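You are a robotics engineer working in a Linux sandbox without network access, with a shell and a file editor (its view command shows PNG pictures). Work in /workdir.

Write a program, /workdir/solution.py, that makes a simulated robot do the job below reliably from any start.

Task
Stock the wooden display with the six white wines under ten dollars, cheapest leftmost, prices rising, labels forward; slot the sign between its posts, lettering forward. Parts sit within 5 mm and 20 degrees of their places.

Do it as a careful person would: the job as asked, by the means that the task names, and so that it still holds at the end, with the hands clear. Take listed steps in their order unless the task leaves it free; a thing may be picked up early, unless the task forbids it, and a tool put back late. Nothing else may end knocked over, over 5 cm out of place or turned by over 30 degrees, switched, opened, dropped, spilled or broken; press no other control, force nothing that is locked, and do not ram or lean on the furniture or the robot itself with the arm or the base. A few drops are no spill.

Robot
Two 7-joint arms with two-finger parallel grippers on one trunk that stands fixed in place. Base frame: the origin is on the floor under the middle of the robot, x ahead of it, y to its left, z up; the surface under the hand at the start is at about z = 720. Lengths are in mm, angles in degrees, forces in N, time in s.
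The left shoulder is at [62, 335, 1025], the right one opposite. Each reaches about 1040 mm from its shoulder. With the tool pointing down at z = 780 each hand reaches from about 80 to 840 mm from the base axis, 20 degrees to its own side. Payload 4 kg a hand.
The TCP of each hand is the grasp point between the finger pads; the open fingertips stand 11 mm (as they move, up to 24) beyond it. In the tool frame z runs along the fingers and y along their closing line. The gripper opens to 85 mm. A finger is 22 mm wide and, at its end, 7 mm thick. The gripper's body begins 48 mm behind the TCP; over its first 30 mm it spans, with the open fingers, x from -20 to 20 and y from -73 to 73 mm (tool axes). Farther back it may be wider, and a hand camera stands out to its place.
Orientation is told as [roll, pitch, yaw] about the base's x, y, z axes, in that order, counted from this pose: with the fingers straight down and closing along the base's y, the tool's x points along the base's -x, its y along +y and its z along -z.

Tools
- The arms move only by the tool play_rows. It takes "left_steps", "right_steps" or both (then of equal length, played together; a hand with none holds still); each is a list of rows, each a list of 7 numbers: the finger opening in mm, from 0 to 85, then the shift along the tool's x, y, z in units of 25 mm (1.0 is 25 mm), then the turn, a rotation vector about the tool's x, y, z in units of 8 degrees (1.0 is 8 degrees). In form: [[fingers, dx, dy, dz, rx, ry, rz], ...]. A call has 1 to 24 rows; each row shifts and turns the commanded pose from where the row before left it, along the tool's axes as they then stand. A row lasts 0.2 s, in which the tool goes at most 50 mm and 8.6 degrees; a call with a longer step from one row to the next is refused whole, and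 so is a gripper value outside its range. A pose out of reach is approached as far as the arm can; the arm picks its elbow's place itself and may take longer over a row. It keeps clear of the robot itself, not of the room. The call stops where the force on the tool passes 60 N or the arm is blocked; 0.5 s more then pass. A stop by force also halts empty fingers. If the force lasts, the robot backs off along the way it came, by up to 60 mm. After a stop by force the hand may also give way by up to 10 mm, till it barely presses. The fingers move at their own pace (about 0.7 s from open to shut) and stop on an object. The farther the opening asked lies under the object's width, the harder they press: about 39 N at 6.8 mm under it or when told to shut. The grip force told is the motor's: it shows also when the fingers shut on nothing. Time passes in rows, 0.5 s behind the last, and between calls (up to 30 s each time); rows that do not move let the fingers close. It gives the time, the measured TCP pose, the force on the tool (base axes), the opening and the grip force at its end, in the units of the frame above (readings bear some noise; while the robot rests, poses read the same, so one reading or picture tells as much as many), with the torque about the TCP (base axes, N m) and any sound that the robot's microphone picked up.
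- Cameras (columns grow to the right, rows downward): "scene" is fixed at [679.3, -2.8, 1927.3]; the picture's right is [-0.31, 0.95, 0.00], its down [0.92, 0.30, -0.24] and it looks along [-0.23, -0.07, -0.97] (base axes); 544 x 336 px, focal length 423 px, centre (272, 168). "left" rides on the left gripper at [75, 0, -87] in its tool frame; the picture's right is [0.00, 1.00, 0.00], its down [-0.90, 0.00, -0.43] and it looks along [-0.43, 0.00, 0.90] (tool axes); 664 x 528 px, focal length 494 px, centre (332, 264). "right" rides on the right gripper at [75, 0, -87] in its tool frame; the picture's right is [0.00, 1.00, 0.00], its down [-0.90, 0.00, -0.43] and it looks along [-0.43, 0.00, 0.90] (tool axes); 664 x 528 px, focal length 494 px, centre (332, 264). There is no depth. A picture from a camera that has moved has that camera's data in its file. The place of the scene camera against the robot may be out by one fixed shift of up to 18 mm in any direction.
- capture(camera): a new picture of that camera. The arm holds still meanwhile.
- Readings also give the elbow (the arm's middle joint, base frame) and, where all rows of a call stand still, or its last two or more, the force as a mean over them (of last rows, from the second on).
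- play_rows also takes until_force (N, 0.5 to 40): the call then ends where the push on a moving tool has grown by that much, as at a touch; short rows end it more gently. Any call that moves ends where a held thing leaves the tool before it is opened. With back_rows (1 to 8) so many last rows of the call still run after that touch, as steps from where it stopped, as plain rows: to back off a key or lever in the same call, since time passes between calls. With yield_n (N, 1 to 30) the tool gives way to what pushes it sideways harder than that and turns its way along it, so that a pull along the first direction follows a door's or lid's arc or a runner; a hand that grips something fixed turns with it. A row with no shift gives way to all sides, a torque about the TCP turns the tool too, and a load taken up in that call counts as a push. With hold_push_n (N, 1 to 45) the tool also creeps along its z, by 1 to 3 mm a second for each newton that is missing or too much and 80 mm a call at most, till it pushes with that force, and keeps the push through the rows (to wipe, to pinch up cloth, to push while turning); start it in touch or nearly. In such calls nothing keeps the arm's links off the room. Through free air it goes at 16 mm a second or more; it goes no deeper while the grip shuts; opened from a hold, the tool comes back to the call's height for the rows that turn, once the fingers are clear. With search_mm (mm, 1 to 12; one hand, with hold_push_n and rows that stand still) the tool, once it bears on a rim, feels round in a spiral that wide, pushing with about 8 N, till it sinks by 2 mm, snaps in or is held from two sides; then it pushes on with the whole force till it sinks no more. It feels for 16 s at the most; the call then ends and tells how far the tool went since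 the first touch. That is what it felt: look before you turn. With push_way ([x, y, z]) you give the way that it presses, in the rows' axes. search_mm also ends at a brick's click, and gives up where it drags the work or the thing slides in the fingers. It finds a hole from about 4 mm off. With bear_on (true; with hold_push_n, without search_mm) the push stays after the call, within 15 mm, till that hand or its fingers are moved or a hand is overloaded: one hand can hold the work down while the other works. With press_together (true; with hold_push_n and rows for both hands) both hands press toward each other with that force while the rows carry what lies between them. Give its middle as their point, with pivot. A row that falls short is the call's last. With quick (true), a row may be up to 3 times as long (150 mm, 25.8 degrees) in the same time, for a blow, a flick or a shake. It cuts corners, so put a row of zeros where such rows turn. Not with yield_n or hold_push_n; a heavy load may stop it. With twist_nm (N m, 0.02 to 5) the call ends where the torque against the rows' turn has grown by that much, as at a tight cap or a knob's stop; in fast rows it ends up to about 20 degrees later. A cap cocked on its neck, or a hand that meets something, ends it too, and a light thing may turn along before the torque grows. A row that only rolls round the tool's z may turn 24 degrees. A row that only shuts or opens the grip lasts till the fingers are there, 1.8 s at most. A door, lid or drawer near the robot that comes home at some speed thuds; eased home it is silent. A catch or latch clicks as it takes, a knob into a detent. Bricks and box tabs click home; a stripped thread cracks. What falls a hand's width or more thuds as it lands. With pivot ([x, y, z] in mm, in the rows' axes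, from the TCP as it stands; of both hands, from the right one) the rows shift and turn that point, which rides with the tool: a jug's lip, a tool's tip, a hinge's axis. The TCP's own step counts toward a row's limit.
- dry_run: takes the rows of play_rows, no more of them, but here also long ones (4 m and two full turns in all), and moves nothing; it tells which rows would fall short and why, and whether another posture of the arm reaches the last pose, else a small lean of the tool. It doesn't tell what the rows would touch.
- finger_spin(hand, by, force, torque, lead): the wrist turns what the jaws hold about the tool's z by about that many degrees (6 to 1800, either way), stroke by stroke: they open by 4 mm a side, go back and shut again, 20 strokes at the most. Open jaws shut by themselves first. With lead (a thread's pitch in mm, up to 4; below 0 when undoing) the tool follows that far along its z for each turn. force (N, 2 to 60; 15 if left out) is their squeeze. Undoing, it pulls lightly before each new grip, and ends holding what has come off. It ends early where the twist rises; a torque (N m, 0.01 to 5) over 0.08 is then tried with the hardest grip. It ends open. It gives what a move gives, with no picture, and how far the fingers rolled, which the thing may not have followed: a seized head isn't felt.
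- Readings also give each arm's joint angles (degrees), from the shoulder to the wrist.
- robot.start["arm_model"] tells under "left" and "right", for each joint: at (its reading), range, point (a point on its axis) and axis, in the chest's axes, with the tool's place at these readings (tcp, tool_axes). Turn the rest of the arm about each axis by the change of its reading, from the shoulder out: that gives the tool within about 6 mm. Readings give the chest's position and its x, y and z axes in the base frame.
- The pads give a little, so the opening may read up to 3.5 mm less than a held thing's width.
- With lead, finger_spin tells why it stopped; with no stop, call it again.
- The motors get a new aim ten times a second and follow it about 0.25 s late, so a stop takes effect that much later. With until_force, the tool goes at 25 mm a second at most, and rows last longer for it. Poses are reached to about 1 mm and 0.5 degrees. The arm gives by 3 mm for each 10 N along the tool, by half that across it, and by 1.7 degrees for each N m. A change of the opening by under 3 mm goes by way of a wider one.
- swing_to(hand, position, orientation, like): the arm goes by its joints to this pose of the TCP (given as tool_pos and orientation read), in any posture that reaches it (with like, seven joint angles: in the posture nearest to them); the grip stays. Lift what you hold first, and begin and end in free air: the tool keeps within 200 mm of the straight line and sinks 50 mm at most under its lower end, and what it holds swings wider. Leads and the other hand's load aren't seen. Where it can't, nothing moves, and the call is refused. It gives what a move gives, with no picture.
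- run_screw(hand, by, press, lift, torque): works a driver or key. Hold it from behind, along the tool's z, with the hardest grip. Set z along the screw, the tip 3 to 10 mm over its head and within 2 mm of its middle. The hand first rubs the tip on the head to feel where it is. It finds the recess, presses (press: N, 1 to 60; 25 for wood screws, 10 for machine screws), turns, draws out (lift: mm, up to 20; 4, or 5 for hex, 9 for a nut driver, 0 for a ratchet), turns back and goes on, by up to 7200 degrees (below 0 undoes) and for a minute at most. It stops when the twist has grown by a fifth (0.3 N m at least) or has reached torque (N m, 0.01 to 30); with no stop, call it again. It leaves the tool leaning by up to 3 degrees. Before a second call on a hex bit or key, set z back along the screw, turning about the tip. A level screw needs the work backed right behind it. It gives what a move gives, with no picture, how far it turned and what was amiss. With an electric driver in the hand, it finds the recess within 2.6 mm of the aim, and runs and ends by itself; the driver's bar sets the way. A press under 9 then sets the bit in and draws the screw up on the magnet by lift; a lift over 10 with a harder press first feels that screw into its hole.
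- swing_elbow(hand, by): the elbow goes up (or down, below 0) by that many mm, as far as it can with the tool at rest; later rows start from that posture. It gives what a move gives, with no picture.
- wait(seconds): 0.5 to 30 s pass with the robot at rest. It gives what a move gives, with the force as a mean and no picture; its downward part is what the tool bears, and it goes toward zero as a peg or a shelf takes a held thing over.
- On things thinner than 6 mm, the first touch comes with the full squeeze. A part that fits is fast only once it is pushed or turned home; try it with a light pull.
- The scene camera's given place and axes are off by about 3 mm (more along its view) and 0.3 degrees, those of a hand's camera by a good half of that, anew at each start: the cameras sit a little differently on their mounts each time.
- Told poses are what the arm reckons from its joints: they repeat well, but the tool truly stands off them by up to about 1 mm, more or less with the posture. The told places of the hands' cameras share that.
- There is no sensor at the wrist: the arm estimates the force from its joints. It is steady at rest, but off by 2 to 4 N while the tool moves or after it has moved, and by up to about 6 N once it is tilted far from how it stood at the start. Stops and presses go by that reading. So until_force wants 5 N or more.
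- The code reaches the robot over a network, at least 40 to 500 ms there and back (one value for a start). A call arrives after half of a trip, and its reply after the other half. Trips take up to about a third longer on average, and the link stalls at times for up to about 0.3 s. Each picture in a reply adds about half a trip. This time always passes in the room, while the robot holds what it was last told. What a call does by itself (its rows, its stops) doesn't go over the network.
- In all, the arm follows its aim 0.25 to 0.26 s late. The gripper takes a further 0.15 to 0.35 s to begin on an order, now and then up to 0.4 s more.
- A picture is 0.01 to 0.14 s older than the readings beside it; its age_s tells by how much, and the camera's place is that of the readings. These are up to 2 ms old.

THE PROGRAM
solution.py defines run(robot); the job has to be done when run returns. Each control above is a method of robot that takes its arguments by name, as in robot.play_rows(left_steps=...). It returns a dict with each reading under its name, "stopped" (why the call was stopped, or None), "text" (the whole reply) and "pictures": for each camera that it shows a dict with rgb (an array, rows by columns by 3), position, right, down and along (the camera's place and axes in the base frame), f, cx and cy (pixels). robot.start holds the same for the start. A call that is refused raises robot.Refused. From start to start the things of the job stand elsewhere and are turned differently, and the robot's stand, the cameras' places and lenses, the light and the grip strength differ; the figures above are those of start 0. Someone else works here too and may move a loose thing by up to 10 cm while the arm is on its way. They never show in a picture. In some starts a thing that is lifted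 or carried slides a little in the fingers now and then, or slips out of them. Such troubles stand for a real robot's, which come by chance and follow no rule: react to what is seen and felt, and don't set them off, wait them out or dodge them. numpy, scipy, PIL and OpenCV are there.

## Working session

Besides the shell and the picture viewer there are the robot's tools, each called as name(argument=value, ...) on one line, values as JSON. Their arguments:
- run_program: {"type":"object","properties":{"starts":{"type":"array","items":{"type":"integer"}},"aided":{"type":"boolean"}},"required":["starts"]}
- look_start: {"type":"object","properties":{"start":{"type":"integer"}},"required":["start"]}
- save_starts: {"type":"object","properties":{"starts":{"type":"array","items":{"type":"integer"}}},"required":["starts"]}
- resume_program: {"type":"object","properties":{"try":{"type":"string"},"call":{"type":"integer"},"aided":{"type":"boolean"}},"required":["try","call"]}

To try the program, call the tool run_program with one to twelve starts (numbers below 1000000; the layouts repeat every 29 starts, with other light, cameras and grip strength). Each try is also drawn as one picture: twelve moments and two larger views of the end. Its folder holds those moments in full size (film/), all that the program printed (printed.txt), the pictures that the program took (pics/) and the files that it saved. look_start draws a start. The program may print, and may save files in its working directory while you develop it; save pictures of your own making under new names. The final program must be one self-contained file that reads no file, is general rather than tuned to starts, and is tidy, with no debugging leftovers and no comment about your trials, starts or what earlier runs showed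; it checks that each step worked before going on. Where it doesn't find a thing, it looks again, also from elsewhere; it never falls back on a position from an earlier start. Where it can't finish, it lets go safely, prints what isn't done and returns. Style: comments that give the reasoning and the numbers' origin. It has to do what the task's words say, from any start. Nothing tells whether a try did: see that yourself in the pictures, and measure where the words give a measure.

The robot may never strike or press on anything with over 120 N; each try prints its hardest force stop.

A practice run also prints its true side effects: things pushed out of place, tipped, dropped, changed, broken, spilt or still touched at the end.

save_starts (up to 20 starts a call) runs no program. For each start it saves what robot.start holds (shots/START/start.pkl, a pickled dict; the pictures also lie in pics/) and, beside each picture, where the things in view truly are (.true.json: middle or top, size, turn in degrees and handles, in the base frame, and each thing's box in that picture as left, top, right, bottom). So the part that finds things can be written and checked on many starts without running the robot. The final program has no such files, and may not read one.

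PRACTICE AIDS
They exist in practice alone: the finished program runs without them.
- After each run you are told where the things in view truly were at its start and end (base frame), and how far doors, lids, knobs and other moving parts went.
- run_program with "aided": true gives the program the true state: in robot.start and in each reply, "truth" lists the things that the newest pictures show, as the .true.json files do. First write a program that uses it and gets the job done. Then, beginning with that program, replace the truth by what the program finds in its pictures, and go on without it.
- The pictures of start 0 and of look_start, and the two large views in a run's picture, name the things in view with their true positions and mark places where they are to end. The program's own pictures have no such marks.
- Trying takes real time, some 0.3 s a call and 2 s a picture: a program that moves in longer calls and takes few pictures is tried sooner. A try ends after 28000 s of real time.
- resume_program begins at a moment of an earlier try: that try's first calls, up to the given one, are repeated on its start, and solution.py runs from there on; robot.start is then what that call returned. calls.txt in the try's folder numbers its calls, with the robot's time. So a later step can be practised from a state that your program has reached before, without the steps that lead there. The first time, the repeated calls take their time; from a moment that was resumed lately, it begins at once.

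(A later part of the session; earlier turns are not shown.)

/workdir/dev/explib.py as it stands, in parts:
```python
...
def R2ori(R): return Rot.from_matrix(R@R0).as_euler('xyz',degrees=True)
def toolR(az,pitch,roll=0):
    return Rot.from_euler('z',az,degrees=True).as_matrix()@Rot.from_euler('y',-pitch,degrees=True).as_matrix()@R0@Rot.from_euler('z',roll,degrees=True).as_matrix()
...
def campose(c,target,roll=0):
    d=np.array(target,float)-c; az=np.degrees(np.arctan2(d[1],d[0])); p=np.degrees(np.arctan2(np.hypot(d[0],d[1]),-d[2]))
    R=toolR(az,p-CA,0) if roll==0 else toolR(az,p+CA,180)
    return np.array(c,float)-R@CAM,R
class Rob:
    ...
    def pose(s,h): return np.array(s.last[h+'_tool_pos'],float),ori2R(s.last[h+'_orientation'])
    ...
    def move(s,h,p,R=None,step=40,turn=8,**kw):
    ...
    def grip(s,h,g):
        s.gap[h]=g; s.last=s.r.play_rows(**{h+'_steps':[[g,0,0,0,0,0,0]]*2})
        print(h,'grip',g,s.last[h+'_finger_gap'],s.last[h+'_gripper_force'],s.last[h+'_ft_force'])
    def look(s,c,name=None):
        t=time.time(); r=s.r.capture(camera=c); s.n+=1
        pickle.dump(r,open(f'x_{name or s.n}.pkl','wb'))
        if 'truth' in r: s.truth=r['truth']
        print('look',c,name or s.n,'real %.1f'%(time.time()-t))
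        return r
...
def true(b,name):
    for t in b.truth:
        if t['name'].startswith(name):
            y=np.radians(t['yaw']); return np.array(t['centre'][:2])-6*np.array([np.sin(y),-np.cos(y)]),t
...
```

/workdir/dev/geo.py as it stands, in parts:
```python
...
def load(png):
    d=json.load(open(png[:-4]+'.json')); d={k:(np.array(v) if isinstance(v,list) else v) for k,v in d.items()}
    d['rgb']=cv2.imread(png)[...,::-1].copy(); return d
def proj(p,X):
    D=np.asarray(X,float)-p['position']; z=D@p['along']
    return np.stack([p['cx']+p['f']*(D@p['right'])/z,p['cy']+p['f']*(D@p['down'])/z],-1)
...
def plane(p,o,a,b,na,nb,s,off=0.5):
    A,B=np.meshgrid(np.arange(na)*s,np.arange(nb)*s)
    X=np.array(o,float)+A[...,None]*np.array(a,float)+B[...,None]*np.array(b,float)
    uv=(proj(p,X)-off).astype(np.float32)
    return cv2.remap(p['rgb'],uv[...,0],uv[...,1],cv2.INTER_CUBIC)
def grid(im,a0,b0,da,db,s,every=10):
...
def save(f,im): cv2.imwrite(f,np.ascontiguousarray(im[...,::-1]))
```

View /workdir/tmp/a.png

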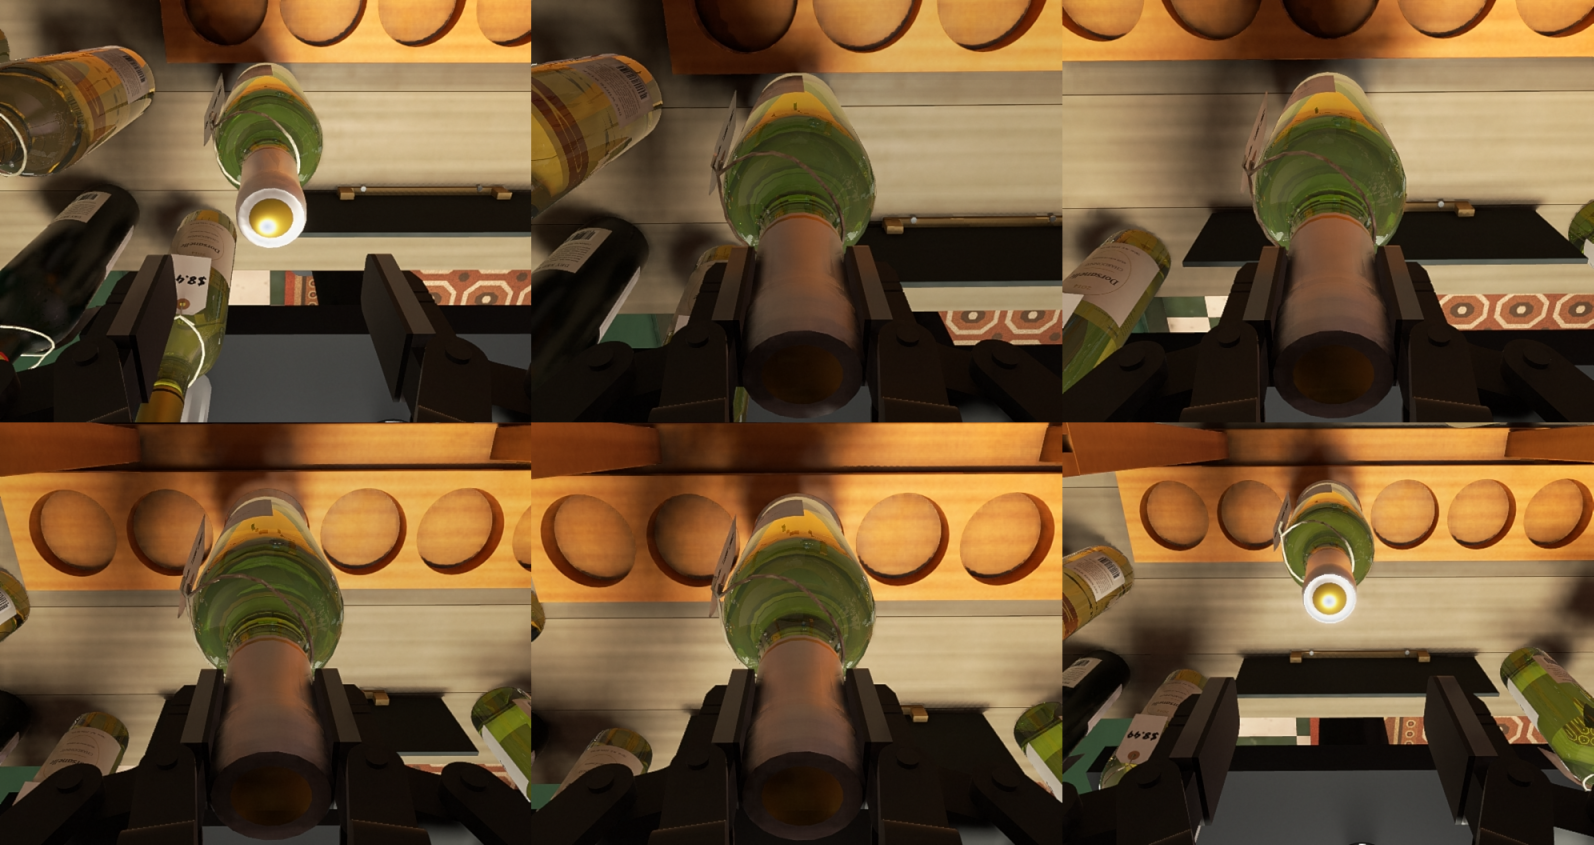

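View /workdir/tmp/b.png

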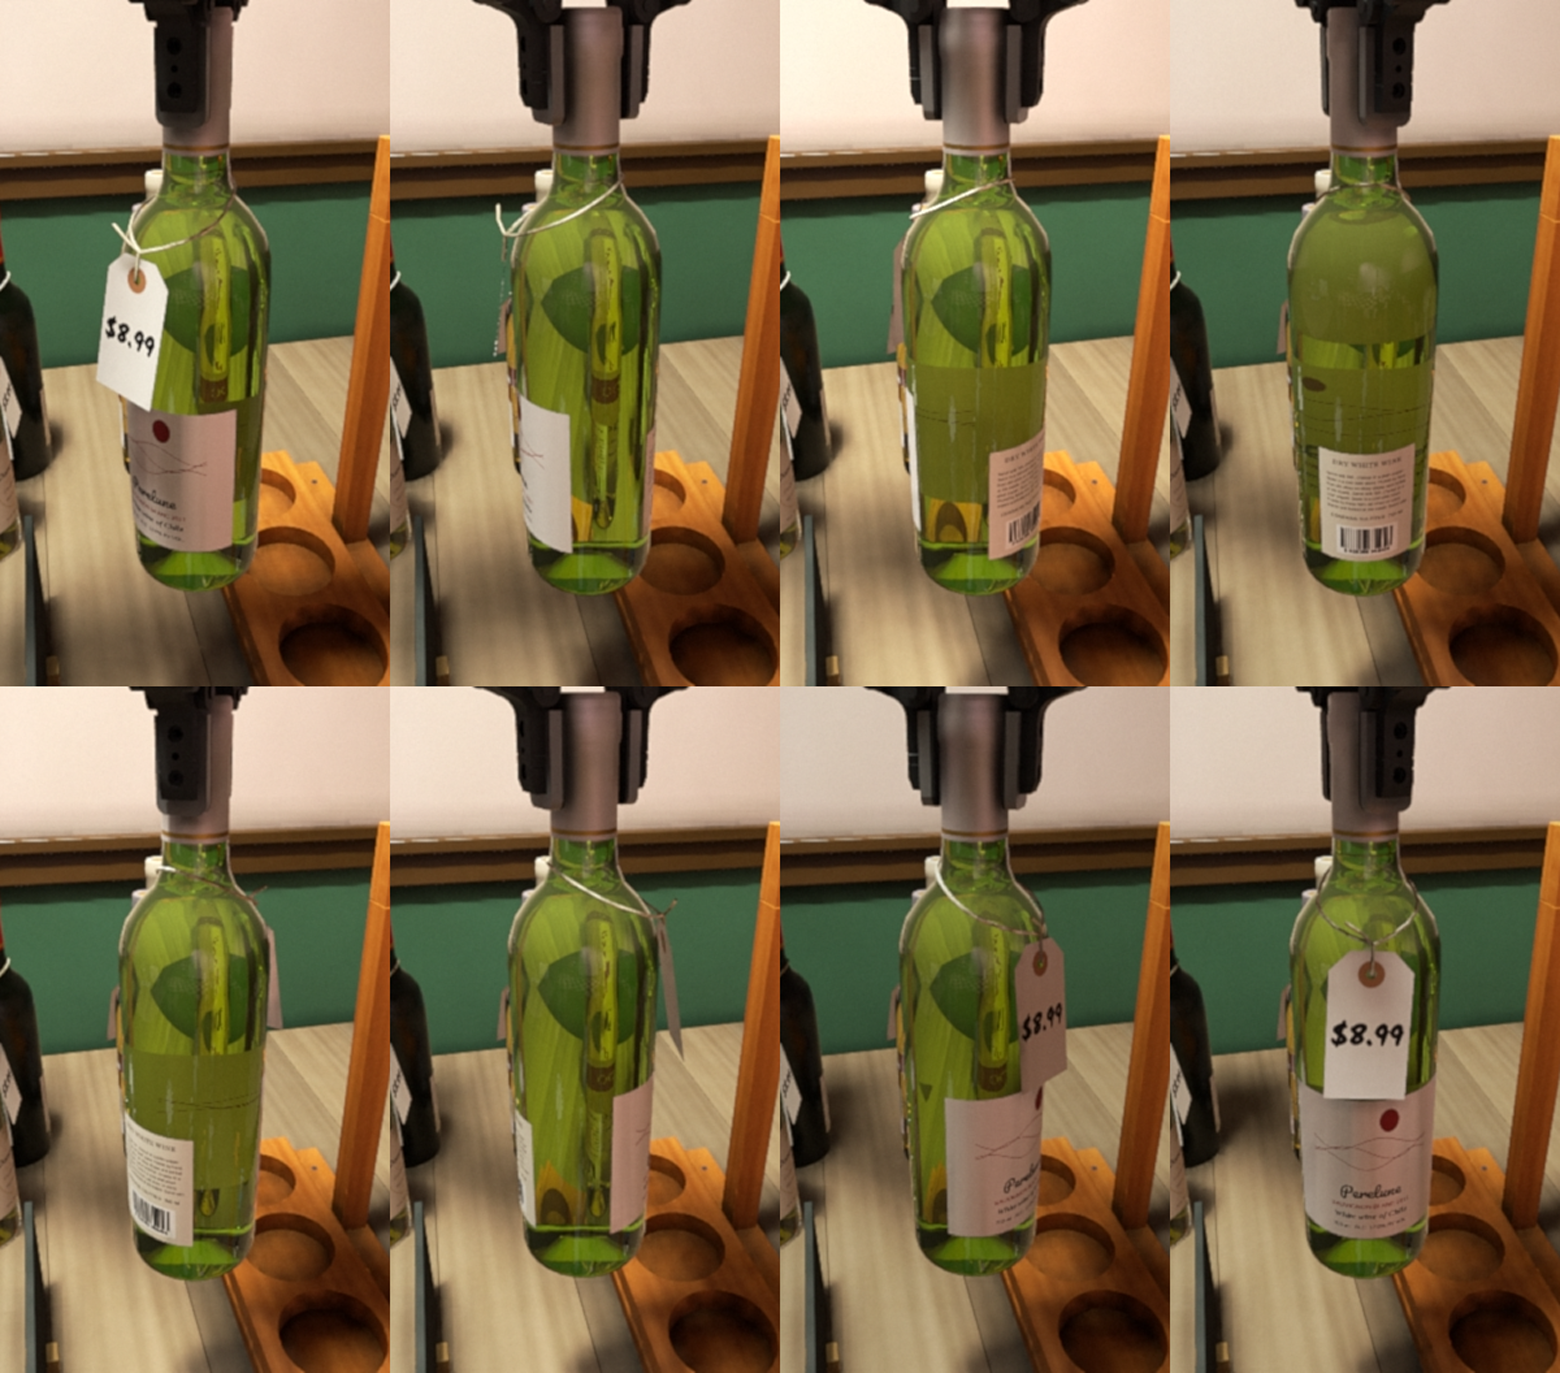

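```bash
cd /workdir; cat > tmp/t.py <<'EOF'
import sys; sys.path.insert(0,'dev')
from geo import *
from scipy.optimize import least_squares
P=[pickle.load(open(f'runs/005_start0/x_turn{k}.pkl','rb'))['pictures']['right'] for k in range(8)]
yaw=[-54,-99,-144,171,126,81,36,-9]
def px(k,x,y): return np.array([(x-390*(k%4))/1.3+180,(y-686.4*(k//4))/1.3])
# points picked in the montage
pts={'BL':{0:(97,380),6:(1021,1093),7:(1325,1098)},'BR':{0:(152,410),6:(1065,1073),7:(1405,1098)},'hole':{0:(137,278),6:(1040,963),7:(1371,973)},
 'TL':{0:(109,266),6:(1015,960),7:(1327,964)},'TR':{0:(168,283),7:(1413,968),6:(1064,956)},'knot':{0:(135,249),1:(508,233),5:(664,916),7:(1371,944)},'dot':{0:(161,431),6:(1039,1099),7:(1388,1119)},'top':{1:(597,8),2:(975,8),5:(590,694),6:(977,694)}}
names=list(pts)
def X(k,p,c):
    a=np.radians(yaw[k]-90); w=np.array([np.cos(a),np.sin(a),0]); u=np.array([-np.sin(a),np.cos(a),0])
    return np.array([c[0],c[1],880])+u*p[0]+w*p[1]+[0,0,p[2]]
def res(v):
    r=[]
    for i,n in enumerate(names):
        for k,o in pts[n].items(): r+=list(proj(P[k],X(k,v[2+3*i:5+3*i],v[:2]))-px(k,*o))
    return np.r_[r,(v[:2]-[470.5,59.5])*.3]
s=least_squares(res,np.r_[470,60,np.tile([0,40,150],len(names))]); print(s.x[:2],np.abs(s.fun).max())
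for i,n in enumerate(names): p=s.x[2+3*i:5+3*i]; print(n,p.round(1),np.hypot(*p[:2]).round(1),np.degrees(np.arctan2(p[0],p[1])).round(1))
ims=[]
for k in (1,5,7,3):
    p=P[k]; c=np.array([*s.x[:2],880+300]); d=c-p['position']; d[2]=0; d/=np.linalg.norm(d); r=np.array([d[1],-d[0],0])
    ims.append(grid(plane(p,c-60*r,r,[0,0,-1],400,1050,.3),-60,300,1,-1,.3,10))
save('tmp/a.png',np.hstack(ims))
EOF
python3 tmp/t.py
```

```text
[472.10744277  59.09801734] 4.679544701071535
BL [-23.   47.8 131.3] 53.0 -25.7
BR [ 13.7  47.4 127.9] 49.3 16.1
hole [ -1.5  39.1 187.8] 39.2 -2.2
TL [-19.6  38.7 192. ] 43.4 -26.9
TR [ 16.7  39.2 188.8] 42.6 23.1
knot [ -1.8  38.  200.7] 38.0 -2.7
dot [  8.3  36.2 108.9] 37.2 12.9
top [  2.2  -1.3 295.6] 2.5 119.7
```

View /workdir/tmp/a.png

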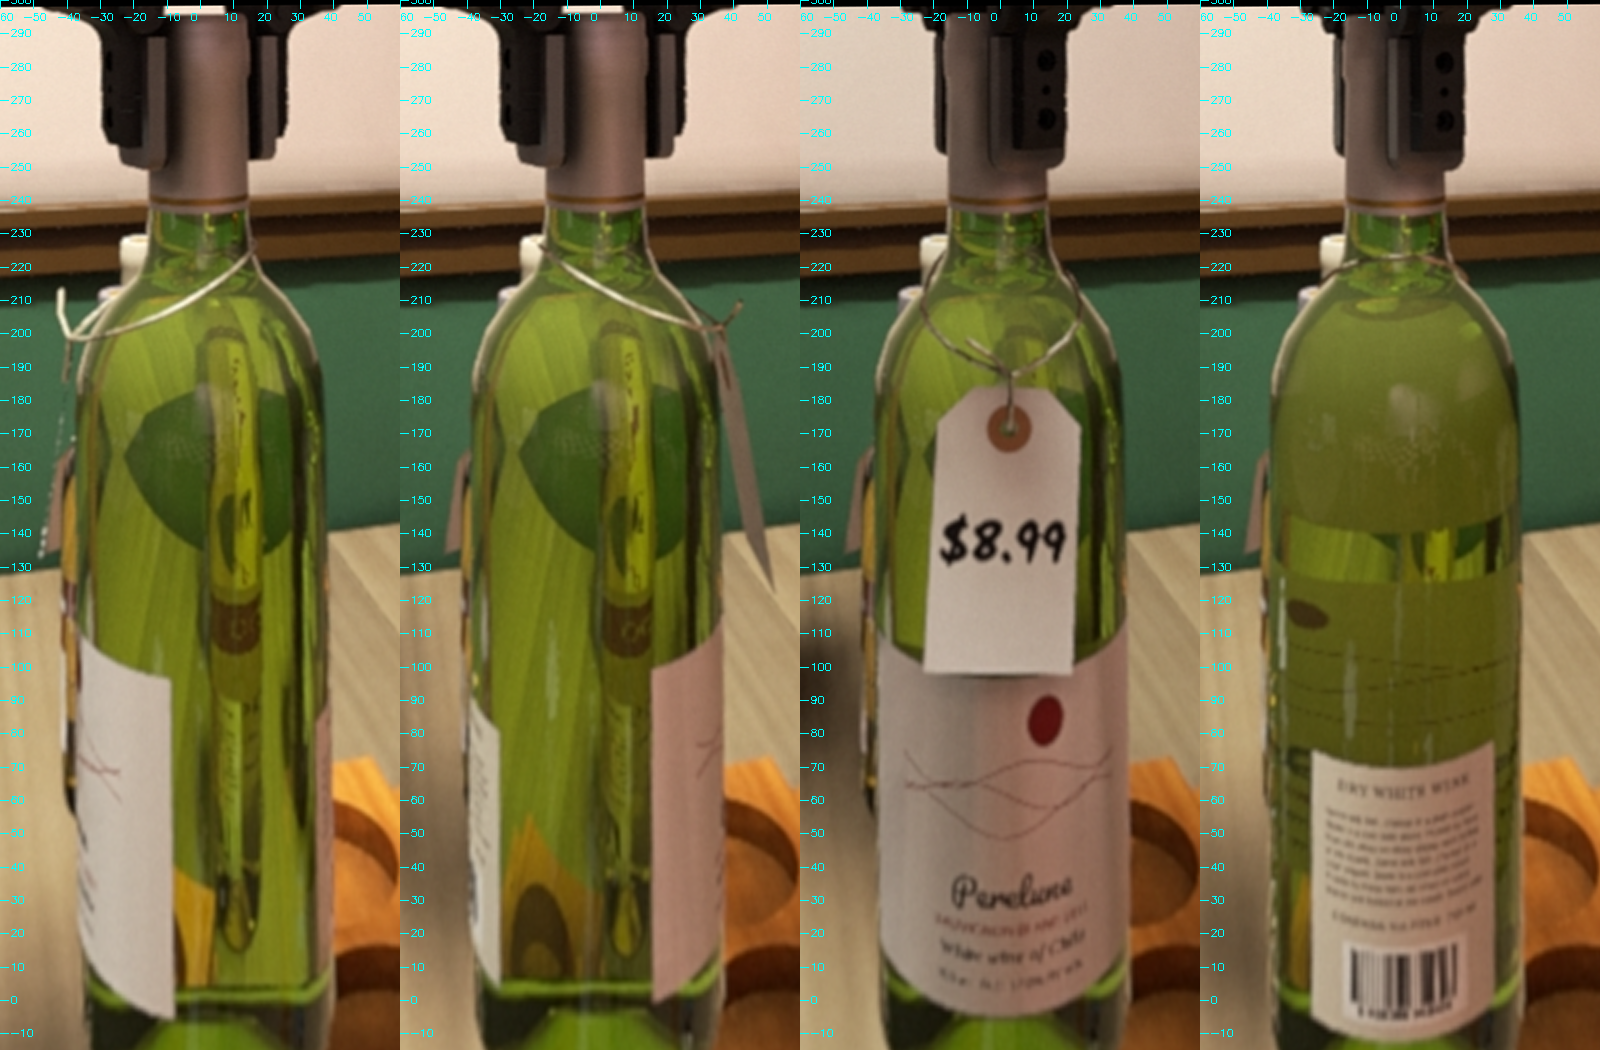

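```bash
cd /workdir; cat > tmp/t.py <<'EOF'
import sys; sys.path.insert(0,'dev')
from geo import *
from collections import defaultdict
out=defaultdict(list)
for i in range(20):
  for c in ['left','right']:
    p=load(f'shots/{i}/pics/000_{c}.png')
    for t in json.load(open(f'shots/{i}/pics/000_{c}.true.json'))['things']:
        if 'bottle' not in t['name']: continue
        a=np.radians(t['yaw']-90); w=np.array([np.cos(a),np.sin(a),0]); u=np.array([-np.sin(a),np.cos(a),0])
        ax=np.array([*t['centre'][:2],720])-6*w
        dn=np.array([0,0,-1.])*.989+w*.148; n=np.cross(dn,u)
        m=ax+43.5*w+[0,0,160]; v=p['position']-m; v/=np.linalg.norm(v)
        uv=proj(p,m)
        if abs(v@n)>.3 and v@w>0 and 20<uv[0]<644 and 20<uv[1]<508:
            im=plane(p,m-32*u-45*dn,u,dn,107,150,.6).copy(); cv2.putText(im,f'{i} {t["name"][:5]}',(2,12),0,.4,(0,255,255)); out[t['name']].append((-abs(v@n),len(out[t['name']]),im))
rows=[]
for n in sorted(out):
    L=[x[2] for x in sorted(out[n])[:14]]; L+=[np.zeros_like(L[0])]*(14-len(L)); rows.append(np.hstack(L))
save('tmp/a.png',np.vstack(rows))
EOF
python3 tmp/t.py
```

```text
(no output)
```

View /workdir/tmp/a.png

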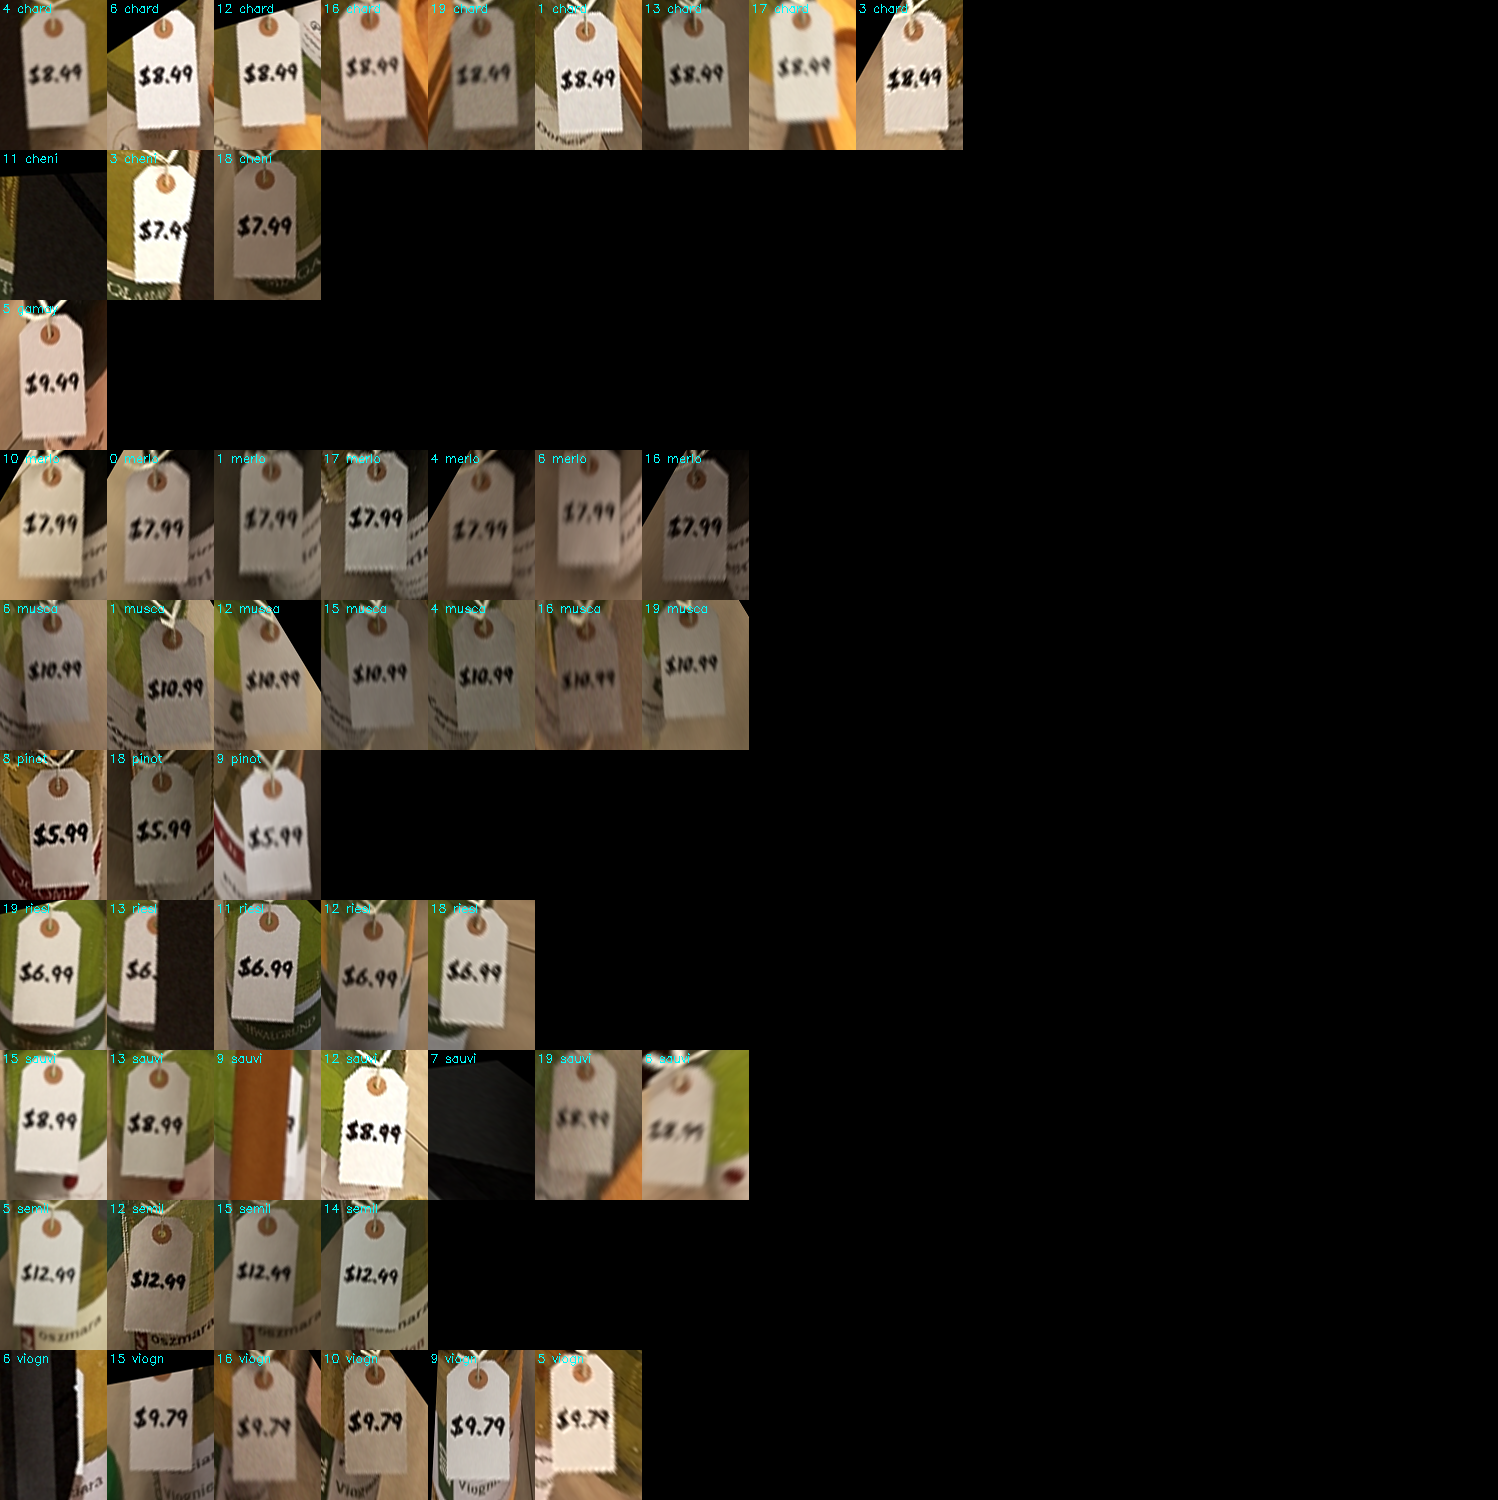

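```bash
cd /workdir; cat > solution.py <<'EOF'
import sys,os; sys.path.insert(0,'/workdir/dev')
from explib import *
import explib
def run(robot):
    b=Rob(robot)
    def rep(tag):
        r=b.last; p,R=b.pose('left')
        print('##',tag,p,r['left_orientation'],'foot',(p+R@foot).round(1),'F',r['left_ft_force'],'T',r['left_torque'],r['left_finger_gap'],(r['stopped'] or '')[:40])
    b.move('left',[400,250,1220],toolR(0,0))
    b.last=robot.swing_to(hand='left',position=[380,330,1250],orientation=list(R2ori(toolR(0,25,180))),like=[0,-10,0,90,0,70,0]); print('##',b.last['left_joint angles'],b.last['time_s'],b.last['left_elbow'])
    b.last=robot.swing_to(hand='right',position=[380,-330,1250],orientation=list(R2ori(toolR(0,25,180))),like=[0,-10,0,90,0,70,0]); print('##',b.last['right_joint angles'],b.last['time_s'],b.last['right_elbow'])
    xy,t=true(b,'sauv'); G=toolR(-20,30,180)
    b.gap['left']=60; g=np.array([*xy,1016-33.])
    b.move('left',g-70*G[:,2],G); b.look('left')
    b.move('left',g,G,step=20); b.move('left',g,G)
    b.grip('left',0); p,R=b.pose('left'); foot=R.T@(np.array([*xy,720])-p); rep('gripped')
    b.move('left',g+[0,0,55],G,step=15); b.look('left');print('##',true(b,'sauv')); rep('lifted')
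    b.move('left',[470,60,g[2]+55],G,step=20)
    for off in [(0,0),(3,0),(0,3),(5,0),(-5,0),(0,5),(0,-5),(8,0),(0,8),(-8,0),(0,-12)]:
        T=np.array([575+off[0],60+off[1],g[2]+45])
        for k in range(3):
            b.move('left',T,G,step=15); rep(f'hover {off}')
        b.move('left',T-[0,0,34],G,step=4,until_force=8); rep('down')
        b.last=robot.wait(seconds=.5); rep('wait')
        b.look('left'); print('##',true(b,'sauv')[0].round(1),true(b,'sauv')[1]['tilt'],true(b,'sauv')[1]['foot_top_z'])
        b.move('left',T,G,step=10)
    b.move('left',[470,60,g[2]+55],G,step=20); b.move('left',[470,60,g[2]-5],G,step=10,until_force=8); b.grip('left',60)
    b.move('left',b.pose('left')[0]-90*G[:,2],G)
EOF
```

```text
(no output)
```

run_program(starts=[0], aided=true)

```text
start 0: the program ran to its end; ended at 114 s after 92 calls; force stops 0; side effects: none; picture: runs/006_start0/film.png
truly, at the start (base frame, mm): pinot gris bottle middle [494.0, 363.0, 868.0], turned -147.0 degrees; riesling bottle middle [707.0, -99.0, 868.0], turned 16.0 degrees; chenin blanc bottle middle [569.0, -493.0, 868.0], turned -171.0 degrees; chardonnay bottle middle [317.0, 275.0, 868.0], turned 80.0 degrees; sauvignon blanc bottle middle [484.0, 207.0, 868.0], turned 156.0 degrees; viognier bottle middle [472.0, -365.0, 868.0], turned 46.0 degrees; chalkboard sign middle [365.0, 15.0, 773.0], turned -90.0 degrees; muscadet bottle middle [339.0, -233.0, 868.0], turned -114.0 degrees; merlot bottle middle [339.0, 393.0, 868.0], turned -76.0 degrees; gamay bottle middle [340.0, -491.0, 868.0], turned -130.0 degrees
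truly, at the end (base frame, mm): pinot gris bottle middle [494.0, 363.0, 868.0], turned -147.0 degrees; riesling bottle middle [707.0, -99.0, 868.0], turned 16.0 degrees; chenin blanc bottle middle [569.0, -493.0, 868.0], turned -171.0 degrees; chardonnay bottle middle [317.0, 275.0, 868.0], turned 80.0 degrees; sauvignon blanc bottle middle [473.0, 65.0, 868.0], turned 155.0 degrees; viognier bottle middle [472.0, -365.0, 868.0], turned 46.0 degrees; chalkboard sign middle [365.0, 15.0, 773.0], turned -90.0 degrees; muscadet bottle middle [339.0, -233.0, 868.0], turned -114.0 degrees; merlot bottle middle [339.0, 393.0, 868.0], turned -76.0 degrees
7 -0.1 -0.7] 0.2 F [-0.1, -1.4, -12.4] T [-0.08, -0.03, 0.38] gap 29.3 q [22.5, 21.0, -12.8, 92.6, 18.1, 38.6, -24.8] t 98.9 pics [] real 1.3
## hover (0, -12) [ 575.7   47.9 1027.3] [0.1, 30.1, 160.2] foot [576.2  47.7 763.9] F [-0.1, -1.4, -12.4] T [-0.08, -0.03, 0.38] 29.3 
left move [ 575.   48. 1028.] err [ 0.5 -0.8  0.2] 0.2 F [0.4, -2.3, -12.4] T [0.16, 0.0, 0.38] gap 29.3 q [22.5, 21.0, -12.8, 92.5, 18.2, 38.7, -24.9] t 99.8 pics [] real 0.8
## hover (0, -12) [ 575.5   47.2 1028.2] [0.1, 30.1, 160.2] foot [576.   47.  764.8] F [0.4, -2.3, -12.4] T [0.16, 0.0, 0.38] 29.3 
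left move [ 575.   48. 1028.] err [-0.6  0.3 -0.3] 0.36 F [1.0, -3.3, -12.7] T [0.24, 0.12, 0.46] gap 29.3 q [22.0, 20.9, -13.2, 92.7, 17.8, 38.6, -24.0] t 100.6 pics [] real 0.8
## hover (0, -12) [ 574.4   48.3 1027.7] [0.1, 30.0, 159.7] foot [574.5  48.2 764.3] F [1.0, -3.3, -12.7] T [0.24, 0.12, 0.46] 29.3 
STOP stopped in row 4 (left hand): the force on the tool changed by as much as was asked; the commanded pose now lies on the row's line, as far along as the tool got
left move [575.  48. 994.] err [-0.6  0.4 29.5] 0.47 F [0.2, -2.0, -7.3] T [0.22, 0.09, 0.39] gap 29.3 q [22.4, 21.0, -12.8, 93.5, 18.3, 37.5, -24.5] t 102.2 pics [] real 2.2
## down [ 574.4   48.4 1023.5] [-0.1, 30.3, 159.6] foot [576.   48.6 760.1] F [0.2, -2.0, -7.3] T [0.22, 0.09, 0.39] 29.3 stopped in row 4 (left hand): the force 
## wait [ 574.6   48.3 1023.6] [-0.1, 30.2, 159.6] foot [575.8  48.7 760.2] F [-0.2, -1.5, -8.3] T [0.16, 0.04, 0.34] 29.3 
look left 13 real 1.1
## [574.4  48.6] 0 [760.0, 1056.0]
left move [ 575.   48. 1028.] err [ 0.   0.5 -2.1] 0.33 F [0.2, -1.6, -12.4] T [0.08, 0.06, 0.28] gap 29.3 q [22.2, 21.1, -12.9, 92.6, 17.7, 38.8, -24.4] t 105.2 pics [] real 1.8
left move [ 470.   60. 1038.] err [-0.9 -0.2  1. ] 0.47 F [0.9, -3.0, -13.1] T [0.2, 0.05, 0.33] gap 29.3 q [27.8, 8.6, -13.5, 106.8, 20.2, 38.4, -33.6] t 107.0 pics [] real 2.1
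STOP stopped in row 7 (left hand): the force on the tool changed by as much as was asked; the commanded pose now lies on the row's line, as far along as the tool got
left move [470.  60. 978.] err [ 1.2 -0.5  5.8] 0.28 F [0.3, -1.3, -8.8] T [0.01, 0.06, 0.28] gap 29.3 q [30.3, 12.6, -10.6, 113.6, 27.2, 27.9, -41.6] t 110.4 pics [] real 4.3
left grip 60 59.5 0.1 [-0.5, -1.7, 0.2]
left move [ 428.9   74.8 1061.7] err [-0.1  0.  -1.1] 0.53 F [1.0, -1.2, 0.0] T [0.0, 0.2, 0.25] gap 59.5 q [27.7, 1.6, -14.1, 110.2, 16.3, 41.0, -31.2] t 114.0 pics [] real 1.2
```

```bash
cd /workdir; grep "##" runs/006_start0/printed.txt | cut -c1-190
```

```text
## [-2.0, -15.1, -0.8, 86.8, -0.8, 83.2, 1.0] 10.5 [-50.0, 332.0, 1431.0]
## [-1.8, -14.9, -0.6, 86.4, -0.9, 83.7, 1.2] 18.6 [-49.1, -331.9, 1431.0]
## gripped [481.5 200.3 983.4] [-0.2, 29.9, 159.6] foot [481.6 201.5 720. ] F [-0.9, -2.0, -0.9] T [0.04, -0.09, 0.34] 29.3 
## (array([481.55958014, 202.51872725]), {'name': 'sauvignon blanc bottle', 'centre': [484.0, 208.0, 922.0], 'size': [75.0, 87.0, 296.0], 'yaw': 156.0, 'tilt': 0, 'foot_top_z': [774.0, 1071.
## lifted [ 481.3  202.6 1037.8] [0.1, 30.1, 160.3] foot [481.8 202.4 774.4] F [0.3, -1.8, -12.6] T [0.2, 0.12, 0.26] 29.3 
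## hover (0, 0) [ 575.3   59.3 1028.4] [0.1, 30.0, 160.3] foot [575.4  59.2 765. ] F [0.2, -1.5, -13.2] T [0.01, -0.01, 0.34] 29.3 
## hover (0, 0) [ 575.8   60.7 1028.6] [0.0, 29.8, 159.7] foot [575.2  61.3 765.2] F [0.7, -1.4, -13.6] T [0.14, 0.21, 0.3] 29.3 
## hover (0, 0) [ 574.3   59.8 1028.6] [-0.2, 30.0, 159.6] foot [574.8  60.9 765.2] F [1.2, -3.0, -13.7] T [0.28, 0.29, 0.31] 29.3 
## down [ 575.3   60.2 1001.6] [-0.1, 30.4, 160.1] foot [577.4  60.3 738.2] F [2.1, -2.7, -8.0] T [0.06, 0.13, 0.27] 29.3 stopped in row 9 (left hand): the force 
## wait [ 575.    59.8 1001.5] [-0.3, 30.2, 160.1] foot [576.5  60.9 738.1] F [1.7, -3.2, -9.4] T [0.16, 0.16, 0.32] 29.3 
## [575.6  60.5] 0 [738.0, 1034.0]
## hover (3, 0) [ 577.4   58.7 1027.7] [0.2, 29.8, 159.8] foot [576.5  58.6 764.3] F [-1.1, -1.1, -12.8] T [0.22, -0.1, 0.22] 29.3 
## hover (3, 0) [ 577.6   59.3 1028.8] [-0.1, 30.1, 160.1] foot [578.4  59.8 765.4] F [-0.4, -2.0, -12.2] T [0.21, 0.11, 0.35] 29.3 
## hover (3, 0) [ 578.1   61.  1028.2] [-0.2, 30.1, 160.1] foot [579.   61.9 764.8] F [-0.1, -3.4, -13.1] T [0.36, 0.01, 0.54] 29.3 
## down [ 578.3   60.6 1023.2] [0.1, 30.1, 159.7] foot [578.8  60.4 759.8] F [0.5, -2.6, -9.4] T [-0.08, -0.13, 0.21] 29.3 stopped in row 4 (left hand): the force 
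## wait [ 578.5   60.9 1023.2] [0.1, 29.9, 159.7] foot [578.1  61.  759.8] F [0.3, -2.2, -9.9] T [0.53, 0.05, 0.39] 29.3 
## [578.5  61.6] 0 [759.0, 1056.0]
## hover (0, 3) [ 575.7   62.4 1029.1] [-0.4, 29.8, 160.0] foot [575.6  64.5 765.7] F [0.2, -1.6, -13.3] T [-0.12, 0.06, 0.43] 29.3 
## hover (0, 3) [ 575.1   63.7 1028. ] [0.0, 29.8, 159.7] foot [574.5  64.3 764.6] F [0.2, -2.2, -12.7] T [0.26, -0.09, 0.27] 29.3 
## hover (0, 3) [ 575.    62.8 1027.3] [0.5, 30.0, 160.4] foot [574.5  61.2 763.9] F [-0.1, -1.9, -11.8] T [0.13, 0.09, 0.33] 29.3 
## down [ 574.9   62.5 1001.6] [0.0, 30.3, 160.1] foot [576.4  62.3 738.2] F [1.1, -2.6, -9.2] T [0.02, 0.03, 0.31] 29.3 stopped in row 9 (left hand): the force 
## wait [ 574.4   62.8 1001.6] [0.0, 30.4, 160.1] foot [576.3  62.5 738.2] F [1.1, -2.8, -10.6] T [-0.08, 0.01, 0.34] 29.3 
## [574.5  63.6] 0 [738.0, 1035.0]
## hover (5, 0) [ 579.3   59.3 1028.1] [-0.1, 30.0, 160.1] foot [579.6  60.  764.7] F [0.4, -2.5, -12.0] T [0.45, 0.1, 0.36] 29.3 
## hover (5, 0) [ 580.4   60.5 1027.4] [-0.1, 30.2, 160.2] foot [581.6  60.9 764. ] F [-0.3, -2.6, -11.9] T [0.31, 0.07, 0.48] 29.3 
## hover (5, 0) [ 580.3   60.2 1027.9] [-0.1, 30.1, 159.7] foot [581.1  60.7 764.5] F [0.3, -1.9, -12.2] T [0.14, 0.16, 0.4] 29.3 
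## down [ 579.9   59.5 1023.5] [0.0, 30.3, 159.7] foot [581.4  59.3 760.1] F [0.0, -2.8, -7.4] T [0.01, 0.1, 0.35] 29.3 stopped in row 4 (left hand): the force 
## wait [ 579.9   59.8 1023.5] [-0.1, 30.2, 159.7] foot [581.1  60.2 760.1] F [1.2, -3.0, -9.7] T [-0.04, 0.2, 0.31] 29.3 
## [580.5  60.6] 1 [759.0, 1056.0]
## hover (-5, 0) [ 570.7   60.1 1028.2] [0.2, 30.1, 159.9] foot [571.1  59.5 764.8] F [1.0, -2.5, -10.9] T [0.53, 0.35, 0.42] 29.3 
## hover (-5, 0) [ 570.5   59.3 1027.9] [0.3, 30.0, 159.9] foot [570.3  58.5 764.5] F [1.0, -3.4, -11.0] T [0.25, 0.33, 0.39] 29.3 
## hover (-5, 0) [ 569.2   59.8 1028.4] [-0.1, 30.0, 160.3] foot [569.5  60.5 765. ] F [0.0, -1.6, -12.5] T [0.21, 0.14, 0.32] 29.3 
## down [ 569.7   60.  1023.6] [-0.2, 30.3, 160.2] foot [571.5  60.6 760.2] F [1.9, -2.3, -8.1] T [0.1, 0.01, 0.47] 29.3 stopped in row 4 (left hand): the force 
## wait [ 569.9   60.2 1023.4] [-0.2, 30.1, 160.3] foot [570.8  61.1 760. ] F [1.0, -1.8, -10.1] T [0.2, -0.06, 0.31] 29.3 
## [570.5  60.6] 0 [760.0, 1056.0]
## hover (0, 5) [ 574.8   64.2 1027. ] [0.3, 30.2, 159.9] foot [575.5  63.1 763.6] F [0.6, -2.0, -12.6] T [-0.06, 0.31, 0.18] 29.3 
## hover (0, 5) [ 575.1   66.2 1028.2] [0.0, 29.9, 159.9] foot [574.9  66.7 764.8] F [1.3, -1.7, -12.3] T [0.02, 0.39, 0.36] 29.3 
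## hover (0, 5) [ 575.1   64.4 1028.7] [0.1, 29.8, 160.5] foot [574.3  64.6 765.3] F [1.2, -1.6, -12.2] T [0.1, 0.3, 0.25] 29.3 
## down [ 574.5   64.3 1023.6] [-0.1, 30.1, 160.4] foot [575.3  64.8 760.2] F [-0.6, -2.1, -8.6] T [0.0, 0.05, 0.33] 29.3 stopped in row 5 (left hand): the force 
## wait [ 575.    64.7 1023.5] [-0.1, 30.0, 159.9] foot [575.3  65.4 760.1] F [-0.1, -1.6, -10.7] T [-0.35, 0.03, 0.15] 29.3 
## [574.5  65.6] 0 [760.0, 1056.0]
## hover (0, -5) [ 575.5   56.3 1028.2] [-0.2, 29.9, 160.0] foot [575.6  57.5 764.8] F [-0.3, -0.5, -13.2] T [0.2, 0.08, 0.26] 29.3 
## hover (0, -5) [ 574.7   54.2 1028.7] [0.3, 30.0, 160.3] foot [574.5  53.4 765.3] F [0.7, -1.2, -11.9] T [-0.1, 0.11, 0.19] 29.3 
## hover (0, -5) [ 575.    54.7 1028. ] [0.4, 30.1, 160.3] foot [575.1  53.4 764.6] F [0.2, -1.4, -11.3] T [0.12, 0.1, 0.25] 29.3 
## down [ 575.4   54.6 1023.4] [0.2, 30.2, 160.2] foot [576.2  53.9 760. ] F [1.1, -2.2, -8.1] T [-0.06, -0.04, 0.45] 29.3 stopped in row 5 (left hand): the force 
## wait [ 575.2   54.3 1023.4] [0.1, 30.1, 160.1] foot [575.7  54.1 760. ] F [0.3, -1.8, -9.1] T [-0.05, 0.05, 0.34] 29.3 
## [575.5  54.6] 0 [760.0, 1056.0]
## hover (8, 0) [ 583.    59.  1027.4] [0.1, 29.8, 160.0] foot [582.2  59.3 764. ] F [-0.2, -1.8, -11.9] T [0.14, 0.13, 0.09] 29.3 
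## hover (8, 0) [ 583.    61.3 1027.4] [-0.4, 30.1, 159.4] foot [584.2  62.9 764. ] F [-0.3, -2.3, -11.5] T [0.22, 0.26, 0.27] 29.3 
## hover (8, 0) [ 583.2   59.5 1028.8] [0.0, 30.3, 160.1] foot [584.7  59.3 765.4] F [1.4, -2.1, -12.7] T [0.19, -0.05, 0.29] 29.3 
## down [ 582.1   59.5 1023.3] [-0.3, 30.5, 160.0] foot [584.9  60.2 759.9] F [0.5, -2.9, -8.8] T [0.21, 0.29, 0.41] 29.3 stopped in row 4 (left hand): the force 
## wait [ 583.    59.4 1023.6] [-0.2, 30.1, 160.0] foot [583.9  60.3 760.2] F [1.5, -2.7, -11.6] T [0.3, -0.05, 0.34] 29.3 
## [582.5  59.6] 0 [760.0, 1056.0]
## hover (0, 8) [ 575.5   67.3 1028.8] [0.1, 29.8, 160.1] foot [574.7  67.6 765.4] F [2.6, -1.9, -11.9] T [0.13, 0.38, 0.24] 29.3 
## hover (0, 8) [ 574.6   68.7 1028.5] [0.1, 30.3, 160.2] foot [576.   68.2 765.1] F [1.1, -2.0, -11.0] T [0.3, 0.45, 0.41] 29.3 
## hover (0, 8) [ 575.    67.8 1026.6] [0.2, 30.1, 159.7] foot [575.4  67.2 763.2] F [0.3, -2.3, -12.3] T [0.14, 0.13, 0.37] 29.3 
## down [ 575.1   67.1 1023.5] [-0.2, 30.1, 159.6] foot [576.   68.  760.1] F [1.7, -3.3, -8.4] T [-0.17, 0.15, 0.3] 29.3 stopped in row 5 (left hand): the force 
## wait [ 574.5   67.6 1023.6] [-0.3, 30.0, 159.5] foot [575.1  69.  760.2] F [0.2, -2.5, -8.4] T [0.3, 0.19, 0.34] 29.3 
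## [574.4  68.6] 0 [760.0, 1056.0]
## hover (-8, 0) [ 567.2   60.8 1028.9] [0.1, 30.0, 160.2] foot [567.3  60.7 765.5] F [0.4, -2.9, -13.5] T [0.28, 0.02, 0.39] 29.3 
## hover (-8, 0) [ 567.1   59.  1027.7] [0.1, 30.0, 160.2] foot [567.2  58.9 764.3] F [0.2, -1.7, -12.8] T [0.33, -0.02, 0.28] 29.3 
## hover (-8, 0) [ 566.9   60.3 1028.7] [0.0, 30.1, 159.8] foot [567.5  60.5 765.3] F [1.7, -3.5, -13.0] T [0.3, 0.02, 0.3] 29.3 
## down [ 567.2   60.4 1023.7] [-0.2, 30.4, 159.5] foot [569.4  60.8 760.3] F [2.1, -2.6, -8.3] T [0.14, 0.03, 0.27] 29.3 stopped in row 4 (left hand): the force 
## wait [ 566.9   60.2 1023.8] [-0.3, 30.4, 159.5] foot [569.3  61.  760.4] F [1.8, -2.8, -10.3] T [0.27, 0.11, 0.25] 29.3 
## [567.4  60.6] 0 [760.0, 1056.0]
## hover (0, -12) [ 575.7   47.9 1027.3] [0.1, 30.1, 160.2] foot [576.2  47.7 763.9] F [-0.1, -1.4, -12.4] T [-0.08, -0.03, 0.38] 29.3 
## hover (0, -12) [ 575.5   47.2 1028.2] [0.1, 30.1, 160.2] foot [576.   47.  764.8] F [0.4, -2.3, -12.4] T [0.16, 0.0, 0.38] 29.3 
## hover (0, -12) [ 574.4   48.3 1027.7] [0.1, 30.0, 159.7] foot [574.5  48.2 764.3] F [1.0, -3.3, -12.7] T [0.24, 0.12, 0.46] 29.3 
## down [ 574.4   48.4 1023.5] [-0.1, 30.3, 159.6] foot [576.   48.6 760.1] F [0.2, -2.0, -7.3] T [0.22, 0.09, 0.39] 29.3 stopped in row 4 (left hand): the force 
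## wait [ 574.6   48.3 1023.6] [-0.1, 30.2, 159.6] foot [575.8  48.7 760.2] F [-0.2, -1.5, -8.3] T [0.16, 0.04, 0.34] 29.3 
## [574.4  48.6] 0 [760.0, 1056.0]
```

```bash
cd /workdir; cat > solution.py <<'EOF'
import sys,os; sys.path.insert(0,'/workdir/dev')
from explib import *
import builtins
def run(robot):
    import explib; explib.print=lambda *a,**k:None
    b=Rob(robot)
    b.move('left',[400,250,1220],toolR(0,0)); b.move('right',[400,-250,1220],toolR(0,0))
    b.last=robot.swing_to(hand='left',position=[380,330,1250],orientation=list(R2ori(toolR(0,25,180))),like=[0,-10,0,90,0,70,0])
    b.last=robot.swing_to(hand='right',position=[380,-330,1250],orientation=list(R2ori(toolR(0,25,180))),like=[0,-10,0,90,0,70,0])
    b.move('left',[480,200,1100],toolR(0,0,180)); b.gap['left']=55
    p,R=campose(np.array([480,-230,1330.]),[480,200,1200],180)
    b.move('right',p,R); b.look('right','a'); print(b.last['left_tool_pos'],b.last['right_tool_pos'])
    b.move('left',[480,200,1100],toolR(90,0,180)); b.look('right','b')
    b.move('left',[480,200,1100],toolR(0,0,180))
    b.move('right',[380,-330,1250],toolR(0,25,180))
    for c,t in [([450,250,1400],[650,650,1000]),([550,330,1250],[750,650,1000]),([560,380,1300],[600,620,720])]:
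        p,R=campose(np.array(c,float),t,180); b.move('left',p,R); b.look('left'); print(b.last['left_tool_pos'],b.last['left_elbow'])
EOF
```

```text
(no output)
```

run_program(starts=[0])

```text
start 0: the program ran to its end; ended at 46 s after 17 calls; force stops 0; side effects: none; picture: runs/007_start0/film.png
truly, at the start (base frame, mm): pinot gris bottle middle [494.0, 363.0, 868.0], turned -147.0 degrees; riesling bottle middle [707.0, -99.0, 868.0], turned 16.0 degrees; chenin blanc bottle middle [569.0, -493.0, 868.0], turned -171.0 degrees; chardonnay bottle middle [317.0, 275.0, 868.0], turned 80.0 degrees; sauvignon blanc bottle middle [484.0, 207.0, 868.0], turned 156.0 degrees; viognier bottle middle [472.0, -365.0, 868.0], turned 46.0 degrees; chalkboard sign middle [365.0, 15.0, 773.0], turned -90.0 degrees; muscadet bottle middle [339.0, -233.0, 868.0], turned -114.0 degrees; merlot bottle middle [339.0, 393.0, 868.0], turned -76.0 degrees; gamay bottle middle [340.0, -491.0, 868.0], turned -130.0 degrees
truly, at the end (base frame, mm): pinot gris bottle middle [494.0, 363.0, 868.0], turned -147.0 degrees; riesling bottle middle [707.0, -99.0, 868.0], turned 16.0 degrees; chenin blanc bottle middle [569.0, -493.0, 868.0], turned -171.0 degrees; chardonnay bottle middle [317.0, 275.0, 868.0], turned 80.0 degrees; sauvignon blanc bottle middle [484.0, 207.0, 868.0], turned 156.0 degrees; viognier bottle middle [472.0, -365.0, 868.0], turned 46.0 degrees; chalkboard sign middle [365.0, 15.0, 773.0], turned -90.0 degrees; semillon bottle middle [530.0, 502.0, 868.0], turned -60.0 degrees; merlot bottle middle [339.0, 393.0, 868.0], turned -76.0 degrees; muscadet bottle middle [339.0, -233.0, 868.0], turned -114.0 degrees
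[479.7, 199.8, 1100.9] [480.6, -132.7, 1269.7]
[477.1, 306.1, 1303.9] [137.0, 274.2, 1434.9]
[590.7, 394.9, 1165.0] [218.9, 254.1, 1407.0]
[561.9, 394.8, 1185.2] [231.0, 281.0, 1406.0]
```

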